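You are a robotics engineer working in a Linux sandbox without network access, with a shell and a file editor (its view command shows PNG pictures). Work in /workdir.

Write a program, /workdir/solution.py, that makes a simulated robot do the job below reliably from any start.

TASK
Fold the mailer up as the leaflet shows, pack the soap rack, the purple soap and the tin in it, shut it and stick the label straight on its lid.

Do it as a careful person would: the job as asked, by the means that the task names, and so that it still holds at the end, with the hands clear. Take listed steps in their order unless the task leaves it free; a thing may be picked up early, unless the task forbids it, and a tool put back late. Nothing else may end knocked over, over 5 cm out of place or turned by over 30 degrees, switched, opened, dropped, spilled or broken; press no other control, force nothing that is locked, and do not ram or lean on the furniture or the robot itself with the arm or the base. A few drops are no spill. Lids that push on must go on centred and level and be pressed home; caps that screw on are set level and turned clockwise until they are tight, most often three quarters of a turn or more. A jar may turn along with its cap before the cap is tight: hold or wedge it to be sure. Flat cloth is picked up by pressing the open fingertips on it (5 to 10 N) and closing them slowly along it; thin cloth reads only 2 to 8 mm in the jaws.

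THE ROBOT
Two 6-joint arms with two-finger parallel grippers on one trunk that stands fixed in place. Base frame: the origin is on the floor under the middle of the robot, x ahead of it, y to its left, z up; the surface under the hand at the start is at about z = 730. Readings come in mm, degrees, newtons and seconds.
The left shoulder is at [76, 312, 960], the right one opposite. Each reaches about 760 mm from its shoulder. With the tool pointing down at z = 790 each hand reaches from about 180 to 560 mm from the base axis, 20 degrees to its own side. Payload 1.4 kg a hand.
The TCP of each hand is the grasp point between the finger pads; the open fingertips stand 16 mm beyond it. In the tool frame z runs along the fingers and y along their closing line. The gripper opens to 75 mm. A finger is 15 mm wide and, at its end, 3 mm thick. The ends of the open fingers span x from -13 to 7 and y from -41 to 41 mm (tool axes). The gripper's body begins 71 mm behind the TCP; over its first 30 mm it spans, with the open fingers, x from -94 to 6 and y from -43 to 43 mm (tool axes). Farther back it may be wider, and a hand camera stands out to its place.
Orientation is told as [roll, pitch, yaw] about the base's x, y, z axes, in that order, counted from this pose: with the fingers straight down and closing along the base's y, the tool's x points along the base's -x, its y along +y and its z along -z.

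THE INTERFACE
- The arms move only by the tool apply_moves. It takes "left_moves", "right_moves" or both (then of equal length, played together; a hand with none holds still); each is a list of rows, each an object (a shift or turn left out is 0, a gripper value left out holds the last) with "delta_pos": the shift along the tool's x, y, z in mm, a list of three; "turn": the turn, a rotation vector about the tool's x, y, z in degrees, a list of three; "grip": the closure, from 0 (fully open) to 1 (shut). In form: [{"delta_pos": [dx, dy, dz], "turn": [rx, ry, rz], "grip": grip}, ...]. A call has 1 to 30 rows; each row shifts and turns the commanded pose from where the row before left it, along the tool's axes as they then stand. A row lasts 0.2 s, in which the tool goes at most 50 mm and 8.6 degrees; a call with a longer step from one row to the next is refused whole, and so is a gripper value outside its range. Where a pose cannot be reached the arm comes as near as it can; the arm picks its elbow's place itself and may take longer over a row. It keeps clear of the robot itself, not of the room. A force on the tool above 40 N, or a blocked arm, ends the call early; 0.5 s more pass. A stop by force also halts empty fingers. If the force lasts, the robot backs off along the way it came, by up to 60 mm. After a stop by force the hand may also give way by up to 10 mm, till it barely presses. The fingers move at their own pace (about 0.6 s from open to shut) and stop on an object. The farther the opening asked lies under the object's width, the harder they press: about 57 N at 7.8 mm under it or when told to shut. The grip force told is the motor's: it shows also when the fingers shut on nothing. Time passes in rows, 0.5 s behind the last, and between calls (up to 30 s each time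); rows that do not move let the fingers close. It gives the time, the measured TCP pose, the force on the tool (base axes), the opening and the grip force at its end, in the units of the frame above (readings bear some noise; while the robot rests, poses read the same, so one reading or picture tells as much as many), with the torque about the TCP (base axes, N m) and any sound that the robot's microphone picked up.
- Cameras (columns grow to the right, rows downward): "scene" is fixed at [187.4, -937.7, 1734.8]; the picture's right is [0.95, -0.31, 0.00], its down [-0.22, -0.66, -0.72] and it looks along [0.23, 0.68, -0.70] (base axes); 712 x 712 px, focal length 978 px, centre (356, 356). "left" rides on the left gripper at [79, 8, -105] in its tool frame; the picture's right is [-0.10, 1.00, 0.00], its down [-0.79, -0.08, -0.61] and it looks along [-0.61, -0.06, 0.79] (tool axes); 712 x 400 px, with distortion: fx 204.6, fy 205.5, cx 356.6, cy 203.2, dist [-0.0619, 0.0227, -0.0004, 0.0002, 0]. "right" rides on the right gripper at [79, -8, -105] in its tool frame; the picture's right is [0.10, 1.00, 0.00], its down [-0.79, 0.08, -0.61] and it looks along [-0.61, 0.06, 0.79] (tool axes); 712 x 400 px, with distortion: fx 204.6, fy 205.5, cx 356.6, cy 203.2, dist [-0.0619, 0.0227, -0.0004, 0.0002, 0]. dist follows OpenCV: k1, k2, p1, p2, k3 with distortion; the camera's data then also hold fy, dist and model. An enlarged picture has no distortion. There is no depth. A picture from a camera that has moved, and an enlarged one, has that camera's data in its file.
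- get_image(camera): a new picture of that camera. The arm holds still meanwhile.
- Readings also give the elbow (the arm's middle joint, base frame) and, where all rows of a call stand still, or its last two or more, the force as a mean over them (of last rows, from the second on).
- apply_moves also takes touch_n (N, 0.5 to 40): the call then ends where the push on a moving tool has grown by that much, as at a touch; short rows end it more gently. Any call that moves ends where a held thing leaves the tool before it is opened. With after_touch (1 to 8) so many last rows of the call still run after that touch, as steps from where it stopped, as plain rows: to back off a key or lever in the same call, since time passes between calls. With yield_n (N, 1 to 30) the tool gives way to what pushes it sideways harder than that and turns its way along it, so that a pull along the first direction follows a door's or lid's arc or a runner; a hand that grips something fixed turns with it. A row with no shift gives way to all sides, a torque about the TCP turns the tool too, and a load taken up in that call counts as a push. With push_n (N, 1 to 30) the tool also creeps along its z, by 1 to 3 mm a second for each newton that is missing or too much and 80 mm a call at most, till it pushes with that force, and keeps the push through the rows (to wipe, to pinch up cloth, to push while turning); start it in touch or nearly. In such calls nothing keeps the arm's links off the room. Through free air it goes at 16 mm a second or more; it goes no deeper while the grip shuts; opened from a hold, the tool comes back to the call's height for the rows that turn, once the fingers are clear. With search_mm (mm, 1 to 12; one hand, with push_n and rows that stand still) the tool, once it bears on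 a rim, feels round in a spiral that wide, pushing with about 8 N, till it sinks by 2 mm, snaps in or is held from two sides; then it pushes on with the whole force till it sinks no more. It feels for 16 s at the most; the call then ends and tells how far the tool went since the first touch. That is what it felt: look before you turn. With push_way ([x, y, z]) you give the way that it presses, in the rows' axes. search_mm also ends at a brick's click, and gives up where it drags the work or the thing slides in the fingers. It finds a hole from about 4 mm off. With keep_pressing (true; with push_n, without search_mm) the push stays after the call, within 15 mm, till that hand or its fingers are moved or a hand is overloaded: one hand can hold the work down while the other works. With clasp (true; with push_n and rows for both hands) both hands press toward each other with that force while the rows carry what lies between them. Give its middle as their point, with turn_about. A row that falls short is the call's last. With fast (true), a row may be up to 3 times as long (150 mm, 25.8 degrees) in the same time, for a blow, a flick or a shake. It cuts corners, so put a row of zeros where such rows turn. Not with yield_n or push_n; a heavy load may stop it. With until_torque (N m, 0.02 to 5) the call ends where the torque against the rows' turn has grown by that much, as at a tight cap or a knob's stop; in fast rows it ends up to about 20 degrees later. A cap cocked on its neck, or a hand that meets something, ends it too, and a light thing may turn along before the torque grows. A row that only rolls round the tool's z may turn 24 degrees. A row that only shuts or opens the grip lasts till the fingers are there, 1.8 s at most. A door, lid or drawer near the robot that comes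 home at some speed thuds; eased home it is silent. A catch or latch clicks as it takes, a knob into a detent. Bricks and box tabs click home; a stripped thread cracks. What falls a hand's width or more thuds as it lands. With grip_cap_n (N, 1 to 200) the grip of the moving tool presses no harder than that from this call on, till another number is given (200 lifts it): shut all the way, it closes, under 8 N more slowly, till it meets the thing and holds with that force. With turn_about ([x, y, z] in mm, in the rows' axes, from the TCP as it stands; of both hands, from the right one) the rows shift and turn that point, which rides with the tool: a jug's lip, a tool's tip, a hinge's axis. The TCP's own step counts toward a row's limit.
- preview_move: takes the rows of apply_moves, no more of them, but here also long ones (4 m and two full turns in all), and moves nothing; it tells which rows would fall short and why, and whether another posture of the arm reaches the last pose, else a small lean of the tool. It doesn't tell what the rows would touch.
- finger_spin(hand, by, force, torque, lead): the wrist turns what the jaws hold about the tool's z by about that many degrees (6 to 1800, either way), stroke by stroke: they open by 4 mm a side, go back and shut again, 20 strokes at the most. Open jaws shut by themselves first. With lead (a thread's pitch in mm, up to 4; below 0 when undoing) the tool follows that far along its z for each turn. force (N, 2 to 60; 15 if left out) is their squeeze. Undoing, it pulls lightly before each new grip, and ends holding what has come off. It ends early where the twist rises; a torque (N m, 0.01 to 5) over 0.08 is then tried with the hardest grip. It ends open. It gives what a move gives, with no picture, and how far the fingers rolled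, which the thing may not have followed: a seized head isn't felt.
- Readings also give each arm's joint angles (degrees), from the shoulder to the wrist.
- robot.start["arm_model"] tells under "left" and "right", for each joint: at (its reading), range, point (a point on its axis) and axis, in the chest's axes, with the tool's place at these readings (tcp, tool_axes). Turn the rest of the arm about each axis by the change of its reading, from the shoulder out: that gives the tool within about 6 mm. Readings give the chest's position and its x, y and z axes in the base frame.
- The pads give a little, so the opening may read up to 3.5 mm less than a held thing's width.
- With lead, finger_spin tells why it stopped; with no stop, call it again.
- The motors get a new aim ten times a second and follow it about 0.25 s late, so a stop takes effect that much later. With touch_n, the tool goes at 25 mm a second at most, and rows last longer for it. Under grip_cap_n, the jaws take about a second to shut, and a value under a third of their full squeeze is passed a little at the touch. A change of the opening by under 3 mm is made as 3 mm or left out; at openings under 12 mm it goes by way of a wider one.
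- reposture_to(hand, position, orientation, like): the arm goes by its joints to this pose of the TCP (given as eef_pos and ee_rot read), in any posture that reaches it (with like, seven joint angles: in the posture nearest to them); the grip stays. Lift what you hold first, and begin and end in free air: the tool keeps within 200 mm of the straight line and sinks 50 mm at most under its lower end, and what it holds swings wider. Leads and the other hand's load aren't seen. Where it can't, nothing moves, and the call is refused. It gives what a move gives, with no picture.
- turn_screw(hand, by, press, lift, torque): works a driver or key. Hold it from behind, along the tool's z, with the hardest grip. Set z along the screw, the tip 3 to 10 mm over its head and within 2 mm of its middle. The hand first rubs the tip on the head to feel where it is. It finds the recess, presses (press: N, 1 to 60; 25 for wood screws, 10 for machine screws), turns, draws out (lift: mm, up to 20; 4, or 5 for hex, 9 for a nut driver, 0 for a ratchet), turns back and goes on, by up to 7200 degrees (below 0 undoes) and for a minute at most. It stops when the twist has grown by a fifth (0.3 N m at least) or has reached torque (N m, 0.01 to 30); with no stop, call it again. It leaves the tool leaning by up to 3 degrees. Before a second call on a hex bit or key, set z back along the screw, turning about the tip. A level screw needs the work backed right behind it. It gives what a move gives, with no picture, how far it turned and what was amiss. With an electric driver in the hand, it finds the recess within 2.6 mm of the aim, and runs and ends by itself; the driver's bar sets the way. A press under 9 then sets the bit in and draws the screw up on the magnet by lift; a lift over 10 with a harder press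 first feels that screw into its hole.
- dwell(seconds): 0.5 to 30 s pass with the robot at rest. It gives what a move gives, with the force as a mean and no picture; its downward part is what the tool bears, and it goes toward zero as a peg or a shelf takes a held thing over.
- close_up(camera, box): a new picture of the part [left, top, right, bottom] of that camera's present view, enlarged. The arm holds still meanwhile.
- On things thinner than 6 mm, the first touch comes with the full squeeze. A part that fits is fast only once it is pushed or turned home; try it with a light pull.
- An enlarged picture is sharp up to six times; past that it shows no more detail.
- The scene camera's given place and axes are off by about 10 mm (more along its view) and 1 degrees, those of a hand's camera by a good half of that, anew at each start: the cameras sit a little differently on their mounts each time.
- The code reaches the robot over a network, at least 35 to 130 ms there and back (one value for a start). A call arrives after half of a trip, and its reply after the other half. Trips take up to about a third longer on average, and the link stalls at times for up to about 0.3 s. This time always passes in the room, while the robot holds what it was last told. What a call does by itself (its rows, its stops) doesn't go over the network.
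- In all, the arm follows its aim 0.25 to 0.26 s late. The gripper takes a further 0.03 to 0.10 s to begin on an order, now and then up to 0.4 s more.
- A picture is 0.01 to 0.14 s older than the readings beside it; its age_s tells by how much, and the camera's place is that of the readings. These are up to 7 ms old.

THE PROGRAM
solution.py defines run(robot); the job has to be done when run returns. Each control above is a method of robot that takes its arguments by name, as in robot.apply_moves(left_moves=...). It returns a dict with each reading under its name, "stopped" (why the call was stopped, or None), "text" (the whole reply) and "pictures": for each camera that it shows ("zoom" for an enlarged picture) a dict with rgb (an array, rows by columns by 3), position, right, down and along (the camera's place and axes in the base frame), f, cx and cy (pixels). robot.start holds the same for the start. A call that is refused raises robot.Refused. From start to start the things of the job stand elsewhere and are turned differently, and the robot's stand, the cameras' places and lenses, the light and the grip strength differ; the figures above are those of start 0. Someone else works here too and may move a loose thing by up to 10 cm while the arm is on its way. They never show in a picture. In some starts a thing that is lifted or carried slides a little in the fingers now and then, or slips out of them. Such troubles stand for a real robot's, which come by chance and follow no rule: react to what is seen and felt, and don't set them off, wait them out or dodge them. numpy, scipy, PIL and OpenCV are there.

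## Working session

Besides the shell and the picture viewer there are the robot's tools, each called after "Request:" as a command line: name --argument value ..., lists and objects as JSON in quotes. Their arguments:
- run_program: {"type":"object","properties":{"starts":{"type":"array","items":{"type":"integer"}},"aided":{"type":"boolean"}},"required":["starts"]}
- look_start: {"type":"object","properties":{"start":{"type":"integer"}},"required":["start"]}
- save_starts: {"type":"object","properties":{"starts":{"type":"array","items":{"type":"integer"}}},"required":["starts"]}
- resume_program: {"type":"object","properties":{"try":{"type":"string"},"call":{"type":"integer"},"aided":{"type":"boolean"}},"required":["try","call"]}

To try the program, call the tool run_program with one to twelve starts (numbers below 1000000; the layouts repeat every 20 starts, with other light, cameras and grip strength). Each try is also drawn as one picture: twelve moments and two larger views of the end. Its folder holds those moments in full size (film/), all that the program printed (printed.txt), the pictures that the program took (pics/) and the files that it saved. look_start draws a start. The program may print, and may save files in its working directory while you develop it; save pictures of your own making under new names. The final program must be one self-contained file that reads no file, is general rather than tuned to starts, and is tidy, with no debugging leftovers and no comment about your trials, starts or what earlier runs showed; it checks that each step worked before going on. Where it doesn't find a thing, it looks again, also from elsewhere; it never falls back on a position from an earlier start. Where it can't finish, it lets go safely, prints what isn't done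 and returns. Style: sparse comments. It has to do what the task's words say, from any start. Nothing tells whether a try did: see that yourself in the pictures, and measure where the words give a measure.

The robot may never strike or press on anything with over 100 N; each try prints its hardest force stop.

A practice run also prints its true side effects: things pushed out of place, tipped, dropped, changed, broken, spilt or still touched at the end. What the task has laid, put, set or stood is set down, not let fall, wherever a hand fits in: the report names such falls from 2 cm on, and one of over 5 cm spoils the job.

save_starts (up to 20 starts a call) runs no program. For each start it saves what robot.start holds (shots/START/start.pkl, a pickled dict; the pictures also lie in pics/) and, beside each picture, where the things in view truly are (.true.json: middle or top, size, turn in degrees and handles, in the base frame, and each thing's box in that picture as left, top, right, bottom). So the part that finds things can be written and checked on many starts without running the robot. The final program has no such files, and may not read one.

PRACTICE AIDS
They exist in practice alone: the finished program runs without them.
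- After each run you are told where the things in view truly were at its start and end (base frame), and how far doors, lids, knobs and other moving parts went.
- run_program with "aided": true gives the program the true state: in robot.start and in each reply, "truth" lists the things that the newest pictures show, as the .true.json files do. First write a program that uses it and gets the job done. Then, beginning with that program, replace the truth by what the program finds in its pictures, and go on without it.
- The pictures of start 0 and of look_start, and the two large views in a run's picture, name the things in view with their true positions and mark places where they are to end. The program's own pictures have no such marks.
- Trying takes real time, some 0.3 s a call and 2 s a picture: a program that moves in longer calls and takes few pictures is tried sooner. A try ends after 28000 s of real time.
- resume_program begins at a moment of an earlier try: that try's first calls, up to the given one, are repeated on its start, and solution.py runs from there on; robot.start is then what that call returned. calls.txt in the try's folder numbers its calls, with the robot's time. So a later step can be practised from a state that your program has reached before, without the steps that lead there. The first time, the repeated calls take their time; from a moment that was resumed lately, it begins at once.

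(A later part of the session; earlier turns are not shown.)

```bash
cd /workdir && sed -n 1,420p src/c_job.py
```

```text
# ---------------------------------------------------------------- hand poses in the mailer's frame

def straddle(s, y, z, jaws, lean, tilt):
    """Open jaws across a side wall, the inner fingertip at (0, y, z)."""
    R = rot(0, -tilt, 0) @ tool(0, lean, -90 * s)
    return tip_at([0, s * y, z] + R[:, 1] * s * jaws / 2, R, jaws)


def astride(x, z, tilt, jaws, force):
    """Jaws open from front to back, the rear fingertip at (x, 0, z)."""
    M = rot(0, -tilt, 0)
    return tip_at([x, 0, z] - M[:, 0] * jaws / 2, M @ tool(90, 32, -90), jaws).pushing(up(-force))


def on_flap(lid, flap, r, tilt, force, jaws=None):
    """The front fingertip on the tuck flap, r from its crease; the rear one just behind the lid."""
    F = frames({'back': 90, 'lid': lid, 'flap': flap})
    contact, way, normal = on(F['flap'], 202.5 + r, 0, -1.4), rot(0, -tilt, 0)[:, 0], F['lid'][0][:, 2]
    ridge = on(F['lid'], 203.5, 0, -1.4) - contact
    jaws = jaws or max(ridge @ way, ridge @ normal / (way @ normal))
    return astride(*(contact + way * jaws)[::2], tilt, jaws, force)


def in_air(t):
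    """The mailer between two hands: the front wall is bent and let back, then the back wall."""
    keys = ('front', 'back', 'lid', 'left wing', 'x', 'y', 'z', 'yaw', 'pitch', 'roll')
    stages = [(8, 0, 0, 4, 432, -62, 880, 34, 26, 13), (35, 30, 15, 6, 402, -85, 840, 24, 20, 3),
              (90, 35, 5, 4, 365, -94, 830, 17, -7, 0), (151, 34, 0, 3, 335, -94, 830, 10, -33, 0),
              (90, 60, 0, 6, 365, -85, 840, 17, 0, 0), (72, 105, -15, 5, 355, -94, 850, 11, 17, -2),
              (62, 157, -43, 7, 355, -95, 850, 7, 37, -2), (88, 86, -38, -9, 369, -95, 840, 21, -2, 0)]
    return {key: np.interp(t, range(len(stages)), values) for key, values in zip(keys, zip(*stages))}


def lying(x, y, yaw, z=TABLE):
    return {'x': x, 'y': y, 'z': z, 'yaw': yaw}


def placed(aim, state):
    R, p = placing(state)
    return Aim(p + R @ aim.p, R @ aim.R, aim.jaws, R @ aim.push)


# ---------------------------------------------------------------- the job

class Item(NamedTuple):
    top: Thing
    width: float
    height: float

    @property
    def feet(self):
        return self.height - self.top.panels['base'].thick


VIEWS = {'left': [(360, -20, 900, 0, 0, 0), (420, 20, 830, -90, 30, 45), (340, 20, 830, -90, 45, -90),
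                  (460, 20, 830, -90, 45, -90), (460, 20, 790, 30, 45, 45), (380, -20, 830, 60, 45, 0),
                  (380, 20, 830, 60, 45, -90), (370, 20, 955, 0, 22, 0)],
         'right': [(360, -120, 900, 0, 0, 0), (340, -160, 880, -90, 30, 45), (460, -160, 830, -90, 45, 90),
                   (460, -20, 880, -60, 30, -45), (460, -120, 830, 30, 15, 45), (460, -70, 880, 90, 30, -45),
                   (340, -160, 830, 90, 45, 45), (370, -160, 955, 0, 22, 0)]}
GOODS = {'soap rack': Item(block(75, 49, 6, (2, -1, -1)), 50, 16),
         'purple soap': Item(block(67, 45, 16, (0, -2, 2)), 46, 17),
         'tin': Item(disc(48, 16, (3, -1, -1.2)), 49, 17)}
LABEL = block(75, 60, 0.3, (0, 0, 2.5))
BOARD, FEEDER, LID = TABLE + 12, TABLE + 75.3, TABLE + 71.8
LABEL_PLACE = (0, -21)
LOOSE = {'back': 3, 'lid': 8, 'flap': 6, 'left wing': 6, 'right wing': 6}
FLAT = {'x': 20, 'y': 20, 'z': 1.5, 'yaw': 10}


class Job(Rig):
    def __init__(self, robot):
        super().__init__(robot)
        self.box = lying(400, -50, 0)
        self.edge = self.holder = self.tie = self.grasps = self.label = None
        self.stack = 3

    def at(self, aim):
        return placed(aim, self.box)

    def way(self, *vector):
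        return placing(self.box)[0] @ vector

    def travel(self, hand, aim, hold=1):
        if np.linalg.norm(np.c_[aim.p, 50 * aim.R] - np.c_[self.arms[hand].goal.p, 50 * self.arms[hand].goal.R]) > 3:
            self.swing({hand: aim}, hold)

    def rest(self, *hands):
        self.swing({hand: tip_at((300, SIDE[hand] * 330, 950), DOWN) for hand in hands})

    # ---- looking

    def view(self, hand, thing=None, state=None, margin=30):
        """The camera's whole picture, or the part round a thing, enlarged."""
        arm = self.arms[hand]
        if thing is None:
            return View(arm, self.robot.get_image(camera=hand)['pictures'][hand])
        R, p = stacked(thing, state, thing.index)
        camera = self.cameras[hand]
        camera.joints = arm.flexed
        camera.p, camera.R = camera.pose(arm.errors)
        uv = camera.pixels(p + turned(R, thing.rim))
        pad = margin * camera.focal[0] / np.linalg.norm(p - camera.p, axis=1).min()
        low, high = np.maximum(uv.min(0) - pad, 0), np.minimum(uv.max(0) + pad, [712, 400])
        if (high - low < 20).any() or (high - low > [500, 280]).any():
            return self.view(hand)
        return View(arm, self.robot.close_up(camera=hand, box=[*map(int, low), *map(int, high)])['pictures']['zoom'])

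    def track(self):
        """The mailer goes where the hand that holds it has gone."""
        if self.holder:
            pose = self.arms[self.holder].pose
            turn = yaw_of(pose.R @ self.tie.R.T)
            x, y, _ = pose.p + rot(0, 0, turn) @ (placing(self.box)[1] - self.tie.p)
            self.box.update(x=x, y=y, yaw=self.box['yaw'] + turn)
            self.tie = pose

    def hold(self, hand):
        self.holder, self.tie = hand, self.arms[hand].pose

    def perch(self, hand, x, y):
        level = lying(self.box['x'], self.box['y'], np.clip(self.box['yaw'], -20, 20))
        return placed(tip_at((x, SIDE[hand] * y, 225), tool(0, 22, 0)), level)

    def measure(self, view, state, creases):
        spread = {**FLAT, **LOOSE}
        state = refine(view, CARD, search(view, CARD, state, 12, 4, 4), spread, (6, 4))
        for name, span in creases.items():
            state = scan(view, CARD, state, name, span)
        state = refine(view, CARD, state, {**spread, **dict.fromkeys(creases, 6)})
        return {**state, 'z': TABLE}, quality(view, CARD, state)

    def look(self, hand, creases=None):
        """Measures the mailer from above; `creases` tells which angles are in doubt, and by how much."""
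        for x, y in ((-30, 90), (-45, 150), (-10, 40)):
            self.travel(hand, self.perch(hand, x, y), hold=2)
            self.track()
            view = self.view(hand, CARD, self.box)
            state, score = self.measure(view, self.box, creases or {})
            if score < 0.6 and not self.holder:
                view = self.view(hand)
                guess = search(view, CARD, self.box, 144, 45, 8)
                state, score = max((state, score), self.measure(view, guess, creases or {}), key=lambda fit: fit[1])
            if score > 0.45:
                self.box = state
                return view
        raise Unfinished('the mailer cannot be made out')

    def still_there(self, hand, thing, state):
        view = self.view(hand)
        found, expected = support(view, thing, refine(view, thing, state, {'x': 4, 'y': 4, 'yaw': 3}, (5, 3, 2)), 2)
        return found > 0.3 * expected

    def confirm(self, hand, thing, state):
        """Checks from close by that a thing still lies where it was seen."""
        if not self.still_there(hand, thing, state):
            raise Setback('it has been moved')

    def find(self, hand, thing, guess, span, turn, stands, heights):
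        """Seeks a thing from each of the stands in turn; it may lie at any of the heights."""
        def best(view, states):
            spread = {'x': 20, 'y': 20, 'z': 1, 'yaw': 20 if turn else 0.01}
            fits = [refine(view, thing, search(view, thing, {**state, 'z': z}, 18, min(turn, 12), 3), spread)
                    for state in states for z in heights]
            return max(fits, key=partial(quality, view, thing))

        for stand in stands:
            self.travel(hand, stand, hold=2)
            view = self.view(hand)
            state = best(view, candidates(view, thing, {**guess, 'z': heights[0]}, span, turn, 6, 6))
            view = self.view(hand, thing, state)
            state = best(view, [state])
            if quality(view, thing, state) > 0.6:
                return state
        return None

    def calibrate(self):
        """Looks at the flat blank from many sides to learn where the hands truly are."""
        self.cameras = {hand: View(arm, self.robot.start['pictures'][hand]) for hand, arm in self.arms.items()}
        sightings = []
        self.rest(*SIDE)
        for hand, stands in VIEWS.items():
            for stand in stands:
                self.travel(hand, tip_at(stand[:3], tool(*stand[3:])), hold=2)
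                view = self.view(hand)
                state = search(view, CARD, self.box, *((40, 8, 8) if sightings else (150, 70, 10)))
                state = refine(view, CARD, state, {'x': 60, 'y': 60, 'z': 40, 'roll': 10, 'pitch': 10, 'yaw': 15},
                               (20, 14, 8, 5, 3, 2, 1.5))
                if quality(view, CARD, state) > 0.55:
                    sightings.append((view, state))
                    errors, self.box, misfit = calibrate(sightings, lying(state['x'], state['y'], state['yaw']))
                    for name, arm in self.arms.items():
                        arm.errors = errors[name]
            self.rest(hand)
        if min(sum(view.hand == hand for view, _ in sightings) for hand in SIDE) < 4 or misfit > 1.4:
            raise Setback('the views of the blank disagree')
        view = sightings[0][0]
        view.p, view.R = view.pose(errors[view.hand])
        self.edge = table_edge(view, self.box['x'])
        before = placing(self.box)[1]
        self.look('left')
        if np.linalg.norm(placing(self.box)[1] - before) > 12:
            raise Setback('the blank has been moved')

    # ---- front and back wall

    def over_edge(self):
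        """How far the table's edge lies in front of the mailer's middle."""
        return (placing(self.box)[1] - [self.edge[0], 0, 0]) @ rot(0, 0, self.edge[1])[:, 0]

    def drag(self):
        """Two fingers behind the side walls draw the blank's front wall over the table's edge."""
        def fingers(x, y, z, *states, push=ZERO):
            return {hand: [placed(tip_at((x, s * y, z), tool(0, 30, 0)).pushing(push), state) for state in states]
                    for hand, s in SIDE.items()}

        self.look('left')
        if 32 < self.over_edge() < 52 and abs(self.box['yaw'] - self.edge[1]) < 6:
            return
        start = np.array([self.box[key] for key in ('x', 'y', 'yaw')])
        end = np.array([self.edge[0] + 40 + 80 * np.tan(np.radians(self.edge[1])), -80, self.edge[1]])
        self.go(fingers(68, 135, 70, self.box), by_joints=True)
        self.confirm('right', CARD, self.box)
        self.go(fingers(68, 135, 16, self.box), **EXACT)
        self.go(fingers(68, 135, 3, self.box, push=up(-3)), step=5, gain=0.8)
        self.go(fingers(55, 127, 3, *(lying(*k) for k in np.linspace(start, end, 7)), push=(-2, 0, -3)),
                step=10, turn=3, gain=0.8)
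        self.box.update(lying(*end + [8, 0, 0]))
        self.go(fingers(60, 135, 60, self.box), step=15)
        self.look('right')
        if not 28 < self.over_edge() < 58:
            raise Setback('the blank is not at the edge')

    def pinches(self, hand):
        return 1.2 < self.arms[hand].width < 4.5

    def pinched(self, hand, name):
        if not self.pinches(hand):
            raise Setback(f'the {hand} hand does not hold the {name}')

    def see_saw(self):
        """Pressing the overhang down lifts the lid, so that its left wing can be pinched."""
        pivot = np.array([-self.over_edge(), 0, 0])
        finger = tip_at((-98, -25, 2.8), tool(90, 10, 180))
        wing = Aim(on(frames({})['left wing'], 160, 104), pinch(frames({'left wing': 26}), 'left wing', 0, 0, -98, -1).R)
        wing = self.at(wing.turned(rot(0, -18, 0), pivot).moved(up(2)))
        beside = wing.moved(wing.R[:, 2] * [-85, -85, 0]).opened(75)
        self.go({'right': [self.at(finger.moved(up(50)))], 'left': [beside.moved(up(50))]}, by_joints=True)
        self.go({'right': [self.at(finger.moved(up(10)))], 'left': [beside]})
        self.move('right', *(self.at(tip_at(pivot + rot(0, -a, 0) @ (finger.tip - pivot), finger.R)) for a in (0, 9, 18)),
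                  step=4, **EXACT)
        self.move('left', wing.opened(75), step=10, **EXACT)
        self.move('left', wing, hold=4, gain=0.8)
        self.pinched('left', 'wing')
        self.move('right', self.at(finger.moved(up(60))), self.at(finger.moved([40, -130, 150])))

    def hand_over(self):
        """Lifts the blank by the wing and gives its front wall to the right hand."""
        wing, front = ('left wing', 160, 107, -96, -1), ('front', -100, -45, 32, 1)
        left = self.arms['left']
        self.travel('right', tip_at((380, -230, 1020), tool(30, 15, 30)))
        self.move('left', left.goal.turned(rot(0, 12, 0), left.goal.p).moved([30, 0, 40]),
                  pinch(frames(in_air(0)), *wing), step=12, turn=4, hold=2)
        self.pinched('left', 'wing')
        view, state = self.view('right'), {**in_air(0), 'front': 0, 'z': in_air(0)['z'] - 6}
        spread = {'x': 20, 'y': 20, 'z': 10, 'roll': 5, 'pitch': 5, 'yaw': 8, 'back': 2, 'lid': 2, 'left wing': 3}
        state = refine(view, CARD, search(view, CARD, state, 30, 12, 6), spread, (12, 8, 5, 3, 2, 1.5))
        if quality(view, CARD, state) < 0.4:
            raise Setback('the blank does not hang as it should')
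        F = frames(state)
        R, p = F['left wing']
        (x, y, _), along = (left.pose.p - p) @ R, left.pose.R[:, 2] @ R
        self.grasps = {'left': ('left wing', x, y, np.degrees(np.arctan2(along[1], along[0])), -1), 'right': front}
        aim = pinch(frames({**state, 'front': 4}), *front).opened(75)
        self.travel('right', aim.back(70).moved([0, -60, 0]))
        self.move('right', aim.back(70))
        self.move('right', aim, step=10, gain=0.8)
        self.move('right', aim.opened(0), hold=4, gain=0)
        self.pinched('right', 'front wall')

    def bend_walls(self):
        """Card springs back, so each wall is bent as far as it goes and kept there."""
        for a, b, seconds in ((0, 1, 0), (1, 3, 5), (3, 6, 5), (6, 7, 0)):
            stages = [frames(in_air(t)) for t in np.linspace(a, b, (b - a) * 6 + 1)]
            self.go({hand: [pinch(F, *grasp) for F in stages[a > 0:]] for hand, grasp in self.grasps.items()},
                    step=15, turn=7, hold=0, chunk=3, settle=3, gain=0.8)
            for hand in SIDE:
                self.pinched(hand, 'mailer')
            if seconds:
                self.wait(seconds)
        wing = self.arms['left'].goal.opened(75)
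        self.move('left', wing, hold=3, gain=0.8)
        self.move('left', wing.back(70), wing.back(110).moved([-20, 0, 30]).opened(0))
        self.box = {**lying(400, -80, 0), 'front': 88, 'back': 72, 'lid': -27}
        self.set_down('right', pinch(frames(self.box), *self.grasps['right']))
        self.look('left', {'back': 15, 'lid': 15})
        if self.box['back'] < 55:
            raise Unfinished('the back wall does not stay up')

    def set_down(self, hand, aim):
        self.move(hand, aim.moved(up(20)), step=12, turn=4, **EXACT)
        self.move(hand, aim, aim.pushing(up(-9)), step=5, gain=0.8)
        self.pinched(hand, 'front wall')
        self.holder, self.tie = hand, aim

    def carry(self, x, y, yaw):
        self.track()
        pose, origin = self.arms[self.holder].pose, placing(self.box)[1]
        aim = pose.turned(rot(0, 0, yaw - self.box['yaw']), origin).moved([x, y, TABLE] - origin)
        self.move(self.holder, pose.moved(up(20)), step=12, turn=4, hold=0)
        self.box.update(x=x, y=y, yaw=yaw)
        self.set_down(self.holder, aim)
        self.look(OTHER[self.holder])

    def take_front(self, hand):
        """Pinches the front wall; the other hand lets it go."""
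        s, other = SIDE[hand], self.holder
        aim = pinch(frames(self.box), 'front', -104, s * 42, -s * 47, s)
        self.travel(hand, aim.moved(self.way(0, s * 40, 70)).opened(22))
        self.move(hand, aim.moved(self.way(0, s * 10, 35)).opened(22), aim.opened(22), step=12, **EXACT)
        self.move(hand, aim, hold=4, gain=0.8)
        self.pinched(hand, 'front wall')
        self.track()
        self.hold(hand)
        if other:
            away = self.arms[other].goal.moved(ZERO).opened(26)
            self.move(other, away, hold=3)
            self.move(other, away.back(65), step=15, hold=2)
            self.rest(other)
        self.move(hand, aim.pushing(up(-9)), gain=0)

    # ---- ears, side walls, flap and wings

    def sweep(self, hand, name, shape, finger, start, end, seconds):
        """Pushes an ear or wing round its crease, along its normal and just hard enough to keep it moving."""
        angle, force = start, 1
        for _ in range(30):
            aim = min(angle + 18, end)
            normal = frames(shape((angle + aim) / 2))[name][0][:, 2]
            self.move(hand, self.at(finger(aim).pushing(normal * force)), step=20, turn=8, hold=0, gain=0)
            self.track()
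            pose, (R, p) = self.arms[hand].pose, placing(self.box)
            gained = bent_by(frames(shape(angle)), name, (pose.tip + FINGERS @ pose.R.T - p) @ R)
            if gained is None:
                break
            angle += gained
            if angle > end - 5:
                break
            force = np.clip(force + 0.075 * np.clip(aim - angle - 4, -16, 16), 0, 9)
        self.wait(seconds)
        back = [self.at(finger(a)) for a in (125, 100, 75) if a < angle] or [self.arms[hand].goal]
        self.move(hand, *back, back[-1].moved(self.way(0, SIDE[hand] * 55, 50)), step=10)
        return angle

    def ear(self, hand, wall):
        s, end, name = SIDE[hand], 1 if wall == 'back' else -1, f'{hand} {wall} ear'
        loose = wall == 'back' and self.box['back'] < 84

        def shape(angle):
            return {wall: np.interp(angle, (-20, 30, 90, 150), (self.box['back'], 80, 82, 72)) if loose else 89, name: angle}

        def finger(angle):
            R = tool(72 * s, 32, s * (end * np.interp(angle, (0, 150), (-5, 22 if end > 0 else 10)) - 90))
            return behind(frames(shape(angle)), name, 63.5 if end > 0 else -79.5, s * 108, R, False)

        start = finger(-20).moved([end * (14 if loose else 7), 0, 0])
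        self.travel(hand, self.at(start.moved([0, s * 60, 70])))
        self.move(hand, self.at(start), **EXACT)
        self.sweep(hand, name, shape, finger, -25, 152 if end > 0 else 162, 3)
        self.box[name] = 60
        self.look(hand, {name: 60, 'back': 15} if loose else {name: 60})
        if self.box[name] < 66:
            raise Setback(f'the {name} is not folded in')

    def jaws(self, hand, *rows):
        return [self.at(straddle(SIDE[hand], *row)) for row in rows]

    def scoop(self, hand):
        """The other hand tilts the mailer so that the fingers get under its flat side."""
        s, holder = SIDE[hand], OTHER[hand]
        flat = self.arms[holder].goal.moved(ZERO)
        roll, reach = (12, 228) if s > 0 else (-16, -85)
        raised = flat.turned(rot(*self.way(roll, 0, 0)), placing(self.box)[1] + self.way(0, -reach, 0))
        self.travel(hand, *self.jaws(hand, (260, 130, 0, 55, 0)))
        self.go({holder: [raised], hand: self.jaws(hand, (260, 60, 0, 55, 0))}, step=10)
        self.move(hand, *self.jaws(hand, (200, 48, 0, 58, 0)), step=10)
        self.go({holder: [flat, flat.pushing(up(-10))], hand: self.jaws(hand, (190, 58, 0, 58, 0))}, step=8)
        self.track()

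    def side_wall(self, hand):
        """Raises the side against the ears, rolls it over them and presses its tab into the slot."""
        s, jaws, servo = SIDE[hand], partial(self.jaws, hand), dict(step=8, turn=4, hold=0, chunk=3, settle=1, gain=0.8)
        if self.box.get(hand + ' outer', 0) < 15:
            self.scoop(hand)
            self.move(hand, *jaws((165, 58, 0, 58, 0), (132, 54, 0, 58, 0), (106, 56, 0, 58, 3)), **servo)
            self.move(hand, jaws((86, 58, 0, 58, 5))[0].pushing(self.way(0, -2 * s, 0)), step=6, hold=3, gain=0.5)
            self.move(hand, *jaws((86, 110, 5, 55, 10), (60, 105, 40, 48, 15), (45, 78, 49, 35, 22)), **servo)
        else:
            self.travel(hand, *jaws((150, 150, 70, 45, 10)))
            self.move(hand, *jaws((145, 68, 70, 45, 10)), step=15, gain=0.8)
            self.move(hand, *jaws((95, 72, 70, 45, 10), (72, 91, 70, 45, 10), (51, 99, 70, 45, 15), (40, 91, 60, 40, 20),
                                  (45, 78, 49, 35, 22)), **servo)
        self.move(hand, *jaws((46, 60, 44, 25, 25)), **servo)
        clicks = self.clicks
        self.move(hand, *jaws((44, 48, 44, 12, 24), (42, 34, 45, 6, 22), (42, 23, 45, 2, 22)), step=6, turn=4, gain=0.8)
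        self.move(hand, *jaws((53, 22, 33, 0, 22), (63, 22, 23, 0, 22)), step=5, hold=0, gain=0.8)
        for squeeze, push in ((6, 16), (9, 22), (4, 20)):
            self.move(hand, *jaws((72, 22, 13, 0, 22)), step=5, hold=2, gain=0.8)
            shut = jaws((75, 22, 9.5, 0, 22))[0].opened(0)
            self.move(hand, shut, hold=5, gain=0.8, grip_cap_n=squeeze)
            self.move(hand, shut.pushing(up(-push)), hold=2, gain=0.8)
            self.move(hand, shut)
            self.move(hand, *jaws((70, 22, 20, 0, 22)), hold=2, grip_cap_n=200)
            if self.clicks > clicks:
                break
        self.move(hand, *jaws((70, 95, 20, 0, 22)))
        self.box.update({f'{hand} {name}': 90 for name in ('front ear', 'back ear', 'outer', 'top', 'inner')})
        if self.clicks == clicks:
            self.box.update({hand + ' outer': 40, hand + ' top': 60, hand + ' inner': 50})
```

```bash
cd /workdir && sed -n 420,769p src/c_job.py
```

```text
            self.box.update({hand + ' outer': 40, hand + ' top': 60, hand + ' inner': 50})
            self.look(hand, {hand + ' outer': 39, hand + ' top': 60, hand + ' inner': 60})
            raise Setback(f'the tab of the {hand} wall has not clicked home')

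    def seat(self, hand):
        """Presses the top of a side wall level."""
        self.track()
        top = self.at(tip_at((0, SIDE[hand] * 60, 68.5), tool(SIDE[hand] * 70, 36, -90 * SIDE[hand])))
        self.move(hand, top.moved(up(35)))
        self.move(hand, top.moved(up(10)), **EXACT)
        self.move(hand, top, top.pushing(up(-10)), step=5, hold=2, gain=0)
        self.move(hand, top, top.moved(up(30)), step=10)
        self.look(hand, {'back': 15})

    def lock_back(self):
        """Draws the back wall upright by the wing, till its ear catches under the side wall's top."""
        def wing(back):
            return pinch(frames({**self.box, 'back': back}), 'left wing', 160, 107, -113, -1)

        front, ahead = self.arms['right'].goal, self.way(1, 0, 0)
        start = wing(self.box['back']).opened(50)
        self.travel('left', start.back(75).moved(up(25)))
        self.move('left', start.back(45), start, step=15, gain=0.8)
        self.move('left', start.opened(0), hold=4, gain=0.8)
        self.pinched('left', 'wing')
        self.move('left', *map(wing, np.linspace(self.box['back'], 90, 4)), step=8, gain=0.8)
        for force in (1.5, 3):
            self.go({'left': [wing(92).pushing(-force * ahead)], 'right': [front.pushing(force * ahead + up(-9))]},
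                    hold=3, gain=0)
        self.go({'left': [wing(88)], 'right': [front.pushing(up(-9))]}, gain=0)
        self.move('left', wing(88).opened(50), hold=3, gain=0)
        self.move('left', wing(88).opened(50).back(55), wing(88).back(60).moved(up(40)))
        self.box['back'] = 84
        self.look('left', {'back': 15, 'lid': 12})
        if self.box['back'] < 85:
            raise Setback('the back wall does not lock')

    def flap(self):
        def grasp(**angles):
            return pinch(frames({**self.box, **angles}), 'flap', 246, -40, 135, 1)

        lid, start = self.box['lid'], self.box['flap']
        self.travel('right', grasp().back(55).opened(75))
        self.move('right', grasp().opened(75), step=15, gain=0.8)
        self.move('right', grasp(), hold=4, gain=0.8)
        self.pinched('right', 'tuck flap')
        self.move('right', *(grasp(lid=np.interp(u, (0.2, 1), (lid, -70)), flap=start + (146 - start) * u)
                             for u in np.linspace(0, 1, 13)[1:]), step=15, turn=7, hold=0, chunk=4, **EXACT)
        self.wait(3)
        eased = grasp(lid=-45, flap=85)
        self.move('right', grasp(lid=-62, flap=118), eased, step=15, turn=7)
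        self.move('right', eased.opened(37), hold=3)
        self.move('right', eased.back(70).opened(37))
        self.box.update(lid=-37, flap=83)
        self.look('right', {'lid': 15, 'flap': 30})
        if self.box['flap'] < 70:
            raise Setback('the tuck flap springs back too far')

    def wing(self, hand):
        """Bends a wing till it rests square to the lid; otherwise it would land on the side wall."""
        s, name, end = SIDE[hand], hand + ' wing', 159

        def shape(angle):
            lid = self.box['lid']
            return {'back': 90, name: angle,
                    'lid': np.interp(angle, (-10, 20, 70, 100, 150), (lid, *0.6 * lid - np.array([0, 0, 5, 18])))}

        def finger(angle):
            yaw, lean, toward, y = (np.interp(angle, (0, 30, 60, 85, 120, 150), values) for values in (
                (30, 30, 30, 30, 35, 40), (58, 52, 44, 42, 44, 48), (100, 72, 45, 35, 40, 45),
                (108, 108, 108, 112, 114, 114)))
            return behind(frames(shape(angle)), name, 162, s * y, tool(s * yaw, lean, -s * toward), True)

        for _ in range(4):
            start = min(self.box[name] - 25, 50)
            self.travel(hand, self.at(finger(start).moved([-30, s * 100, 60])))
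            self.move(hand, self.at(finger(start).moved([0, s * 60, 25])), self.at(finger(start)), **EXACT)
            reached = self.sweep(hand, name, shape, finger, start + 15, end, 5)
            self.box[name] = max(self.box[name], reached * 2 / 3 - 15)
            self.look(hand, {'lid': 12, name: 36})
            if self.box[name] > 86.5:
                return
            end += 4 * (reached > end - 10)
        raise Unfinished(f'the {name} springs back too far')

    def release(self):
        hand, grasp = self.holder, self.arms[self.holder].goal.moved(ZERO)
        self.move(hand, grasp)
        self.track()
        self.holder = None
        self.move(hand, grasp.opened(22), hold=3)
        self.move(hand, grasp.moved(up(45)).opened(22), grasp.moved([-20, SIDE[hand] * 60, 90]).opened(22), step=15)
        self.rest(hand)

    # ---- packing, shutting and labelling

    def pack(self, name):
        thing, wide, height = good = GOODS[name]
        grip, arm = tool(0, 27, 0), self.arms['left']
        stands = [tip_at((430, 255, 910), tool(0, 10, 0), 75), tip_at((480, 220, 930), tool(0, 20, 30), 75)]
        item = self.find('left', thing, lying(450, 250, 0), 204, 0 if name == 'tin' else 90, stands,
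                         (BOARD + good.feet, TABLE + good.feet))
        if item is None:
            raise Unfinished(f'the {name} cannot be found')
        item['yaw'] = (item['yaw'] + 150) % 180 - 150
        aim = placed(tip_at((5, 0, 3 - good.feet), grip, wide + 20), item)
        self.travel('left', aim.moved(up(70)))
        self.move('left', aim.moved(up(22)), **EXACT)
        self.confirm('left', thing, item)
        self.move('left', aim, step=8, gain=0.8)
        self.move('left', aim.opened(0), hold=6, gain=0, grip_cap_n=15)
        self.holds(name, wide)

        def over(x, y, z, jaws=0):
            return self.at(tip_at((x + 5, y, z + 3), grip, jaws))

        self.move('left', aim.moved(up(60)).opened(0), step=15)
        self.travel('left', over(-30, 150, 110))
        self.move('left', over(-30, 0, 100), over(0, 0, 90))
        if not self.still_there('left', CARD, self.box):
            self.move('left', over(-30, 0, 130))
            self.look('left')
            self.move('left', over(-30, 0, 130), over(0, 0, 90))
        self.holds(name, wide)
        self.move('left', over(0, 0, 78), **EXACT)
        self.move('left', over(0, 0, 55), over(4, 0, self.stack + 6), step=8, chunk=4, **EXACT)
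        self.move('left', over(4, 0, self.stack - 1), step=3, hold=2, gain=0)
        self.move('left', over(4, 0, self.stack, wide + 7), hold=3, gain=0, grip_cap_n=200)
        self.move('left', *(over(x, 0, z, wide + 7) for x, z in ((3, self.stack + 20), (-15, 90), (-35, 110))), step=12)
        self.stack += height
        self.look('left')

    def holds(self, name, wide):
        if abs(self.arms['left'].width - wide + 1) > 4:
            raise Setback(f'the {name} is not in the fingers')

    def shut(self):
        """One finger bends the flap in while the other draws the lid forward, till the flap is behind the front wall."""
        lid, flap = self.box['lid'], self.box['flap']
        self.move('left', self.at(tip_at((-45, 130, 200), tool(50, 27, -50), 72)),
                  self.at(on_flap(lid, flap - 20, 48, 20, 0, 72).moved([0, 110, 0])))
        self.move('left', self.at(on_flap(lid, flap - 15, 48, 20, 0, 72)), **EXACT)
        for angle, *row in ((lid, 92, 48, 20, 1.5, 72), (-24, 104, 48, 8, 2.5, 72), (-17, 120, 46, 0, 4, 72),
                            (-17, 120, 46, 0, 4), (0, 116, 46, 0, 4), (15, 116, 45, 0, 4), (30, 118, 44, 5, 4),
                            (42, 124, 42, 12, 4), (50, 127, 41, 18, 4), (58, 127, 40, 22, 4)):
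            self.move('left', self.at(on_flap(max(angle, min(lid, 30)), *row)), step=8, hold=1 if angle < 30 else 8, gain=0.4)
        for row in ((8, 87, 18, 41, 6), (6, 82, 13, 41, 6), (3, 81, 8, 52, 6), (0, 80, 6, 66, 6), (-2, 75, 6, 66, 8),
                    (-4, 70, 6, 66, 10)):
            self.move('left', self.at(astride(*row)), step=5, hold=2, gain=0.4)
        self.wait(3)
        self.move('left', self.at(astride(-4, 71, 6, 66, 0)), self.at(astride(-4, 150, 6, 66, 0)), step=8)
        self.box.update(lid=48, flap=100)
        view = self.look('left', {'lid': 24, 'flap': 24})
        self.box['lid'] = lid_ajar(view, self.box) or self.box['lid']
        if on(frames({key: self.box[key] for key in ('back', 'lid', 'flap')})['flap'], 265, 0)[0] < -56 and self.box['lid'] < 60:
            raise Setback('the flap has not gone in')

    def press_lid(self):
        def finger(lid, force=0):
            point = on(frames({'back': 90, 'lid': lid})['lid'], 186, 0, -1.4)
            return self.at(tip_at(point, tool(90, 10, -90)).pushing(up(-force)))

        start = self.box['lid']
        self.travel('left', finger(start).moved(up(70)))
        self.move('left', finger(start).moved(up(22)), **EXACT)
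        for lid, force in zip(np.linspace(start, 91, 5), (0, 2, 4, 6, 10)):
            self.move('left', finger(lid, force), step=6, hold=2, gain=0.3)
        self.wait(3)
        self.move('left', finger(91), finger(91).moved(up(75)), step=8)
        if self.ajar():
            raise Setback('the lid does not stay shut')

    def ajar(self):
        self.box.update(lid=90, flap=90)
        angle = lid_ajar(self.look('left'), self.box)
        self.box['lid'] = angle or 90
        return angle is not None

    def take_label(self):
        """Pinches the end that overhangs the feeder and peels the label off."""
        stands = [tip_at((430, -385, 950), tool(0, 10, 0), 75), tip_at((470, -330, 980), tool(0, 15, -30), 75)]
        self.rest('left')
        label = self.find('right', LABEL, lying(450, -390, 0), 132, 40, stands, [FEEDER])
        if label is None:
            raise Unfinished('the label cannot be found')

        def fingers(x, z, jaws=0):
            return placed(label_grip(x, 0, z, jaws), label)

        self.travel('right', fingers(-55, 40, 32))
        self.move('right', fingers(-52, 0, 32), **EXACT)
        self.move('right', fingers(-28, 0, 32), step=6, **EXACT)
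        self.move('right', fingers(-28, 0), hold=4, gain=0)
        self.move('right', *(fingers(x, z) for x, z in ((-26, 8), (-23, 18), (-18, 30), (-12, 45), (-12, 70))), step=5)

    def bring_label(self):
        """Holds the label over the lid and measures both in one picture."""
        aim = self.at(label_grip(LABEL_PLACE[0] - 12, LABEL_PLACE[1], 135))
        self.travel('right', aim)
        self.move('right', aim, **EXACT)
        x, y, z = self.arms['right'].pose.tip + self.way(19, 0, -21)
        guess = {**lying(x, y, self.box['yaw'], z), 'pitch': 41}
        for stand in (tip_at((70, 45, 245), tool(-85, 28, -60), 75), tip_at((40, 70, 260), tool(-60, 25, -30), 75)):
            self.travel('left', self.at(stand), hold=2)
            view = self.view('left', CARD, self.box, 60)
            self.label = refine(view, LABEL, search(view, LABEL, guess, 18, 12, 3),
                                {'x': 10, 'y': 10, 'z': 3, 'yaw': 10, 'pitch': 5, 'roll': 3})
            if quality(view, LABEL, self.label) > 0.55:
                self.box = refine(view, CARD, self.box, {'x': 6, 'y': 6, 'yaw': 2})
                return
        raise Setback('the label is not in the fingers')

    def lay_label(self):
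        """Sets the label's far edge on the lid, lowers the rest and lets go while the left hand holds it down."""
        (x, y), label = LABEL_PLACE, self.label
        edge = on(placing(label), 37.5, 0)
        goal = placing(self.box)[1] + self.way(x + 36, y, LID - TABLE)
        aim = self.arms['right'].pose.turned(rot(0, 0, self.box['yaw'] - label['yaw']), edge).moved(goal - edge)
        arm = aim.tip - goal
        self.move('right', aim.moved(up(10)), **EXACT)
        for angle in (0, 9, 18, 27, label['pitch'] - 12):
            lowered = aim.moved(rot(*self.way(0, -angle, 0)) @ arm - arm - up(2))
            self.move('right', lowered, step=5, gain=0.8, settle=1)
        self.travel('left', self.lid_finger(x + 32, y + 100).moved(up(60)))
        self.dab(x + 22, y)
        self.move('right', lowered.opened(11), hold=3)
        self.move('right', *(lowered.moved(self.way(-dx, 0, dz)).opened(11) for dx, dz in ((6, -2), (26, -4), (41, 8))),
                  step=4)
        self.move('left', self.lid_finger(x + 22, y), self.lid_finger(x + 22, y + 20).moved(up(30)),
                  self.lid_finger(x + 22, y + 100).moved(up(60)), step=12)
        self.move('right', lowered.moved(self.way(-45, -100, 60)))
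        self.rest('right')

    def lid_finger(self, x, y):
        return self.at(tip_at((x, y, LID - TABLE), tool(-75, 38, -90)))

    def dab(self, x, y):
        finger = self.lid_finger(x, y)
        self.move('left', finger.moved(up(24)), **EXACT)
        self.move('left', finger, finger.pushing(up(-6)), step=5, hold=2, gain=0)

    def press_label(self):
        """The last dabs are at the front, because a touch near its crease can spring the lid."""
        x, y = LABEL_PLACE
        self.look('left', {'lid': 15})
        self.travel('left', self.lid_finger(x, y).moved(up(60)))
        for dx, dy in ((0, 0), (26, -18), (26, 18), (-26, 18), (-26, -18), (-28, 0)):
            self.dab(x + dx, y + dy)
            self.move('left', self.lid_finger(x + dx, y + dy), self.lid_finger(x + dx, y + dy).moved(up(24)), step=8, hold=0)
        self.move('left', self.lid_finger(x - 28, y).moved(up(70)))

    def check_lid(self):
        if self.ajar():
            self.press_lid()

    def plan(self):
        """Each step's name, the step, and how many steps to go back after a setback in it."""
        def step(name, action, *arguments, back=0):
            return name, partial(action, *arguments), back

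        return [
            step('finding the blank', self.calibrate),
            step('drawing the blank to the edge', self.drag),
            step('picking the blank up', self.see_saw, back=1),
            step('taking it in both hands', self.hand_over, back=2),
            step('the front and back wall', self.bend_walls, back=3),
            step('the left front ear', self.ear, 'left', 'front'),
            step('the left back ear', self.ear, 'left', 'back'),
            step('the left wall', self.side_wall, 'left'),
            step('levelling the left wall', self.seat, 'left'),
            step('turning the lid to the left hand', self.carry, 385, -80, 14),
            step('locking the back wall', self.lock_back),
            step('changing hands', self.take_front, 'left'),
            step('moving the mailer left', self.carry, 400, 28, 0),
            step('the right front ear', self.ear, 'right', 'front'),
            step('the right back ear', self.ear, 'right', 'back'),
            step('the right wall', self.side_wall, 'right'),
            step('levelling the right wall', self.seat, 'right'),
            step('turning the mailer', self.carry, 390, 40, -21),
            step('the tuck flap', self.flap),
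            step('the right wing', self.wing, 'right'),
            step('changing hands again', self.take_front, 'right'),
            step('turning the mailer back', self.carry, 385, 10, 10),
            step('the left wing', self.wing, 'left'),
            step('setting the mailer ready', self.carry, 392, 40, -15),
            step('letting the mailer go', self.release),
            *(step(f'packing the {name}', self.pack, name) for name in GOODS),
            step('tucking the flap in', self.shut),
            step('pressing the lid home', self.press_lid),
            step('taking the label', self.take_label),
            step('bringing the label to the lid', self.bring_label, back=1),
            step('laying the label on', self.lay_label, back=-1),
            step('pressing the label on', self.press_label),
            step('checking the lid', self.check_lid),
            step('clearing the hands', self.rest, *SIDE)]

    def withdraw(self, hand):
        """Opens the fingers a little and draws them out the way they point."""
        arm = self.arms[hand]
        arm.relax()
        aim = arm.goal.opened(min(arm.width + 16, 75))
        with suppress(Setback):
            self.move(hand, aim, hold=3, grip_cap_n=200)
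        with suppress(Setback):
            self.move(hand, aim.back(45), step=12)
        with suppress(Setback):
            self.move(hand, arm.goal.moved(up(max(900 - arm.goal.p[2], 0))))
        self.rest(hand)

    def recover(self):
        """Clears the free hands; takes hold of the mailer again if it has been lost."""
        holder = self.holder
        if holder and not self.pinches(holder):
            self.holder = None
        for hand in SIDE:
            if hand != self.holder:
                self.withdraw(hand)
        if holder:
            self.look(OTHER[holder], {'back': 15, 'lid': 15})
        if holder and not self.holder:
            self.take_front(holder)

    def work(self, index=0):
        plan, setbacks, shaken = self.plan(), Counter(), False
        while index < len(plan):
            name, step, back = plan[index]
            try:
                if shaken:
                    self.recover()
                step()
                index, shaken = index + 1, False
            except (Setback, Unfinished, self.robot.Refused) as why:
                setbacks[name] += 1
                if isinstance(why, Unfinished) or setbacks[name] > 3:
                    print(f'Stopped because {why}. Not done:', ', '.join(entry[0] for entry in plan[index:]))
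                    break
                index, shaken = index - back, True
        else:
            return
        for hand in SIDE:
            with suppress(Setback, self.robot.Refused):
                self.withdraw(hand)


def label_grip(x, y, z, jaws=0):
    return tip_at((x, y, z), rot(0, 38, 0) @ rot(0, 0, -8) @ tool(90, 90, 0), jaws)


def run(robot):
    Job(robot).work()
```

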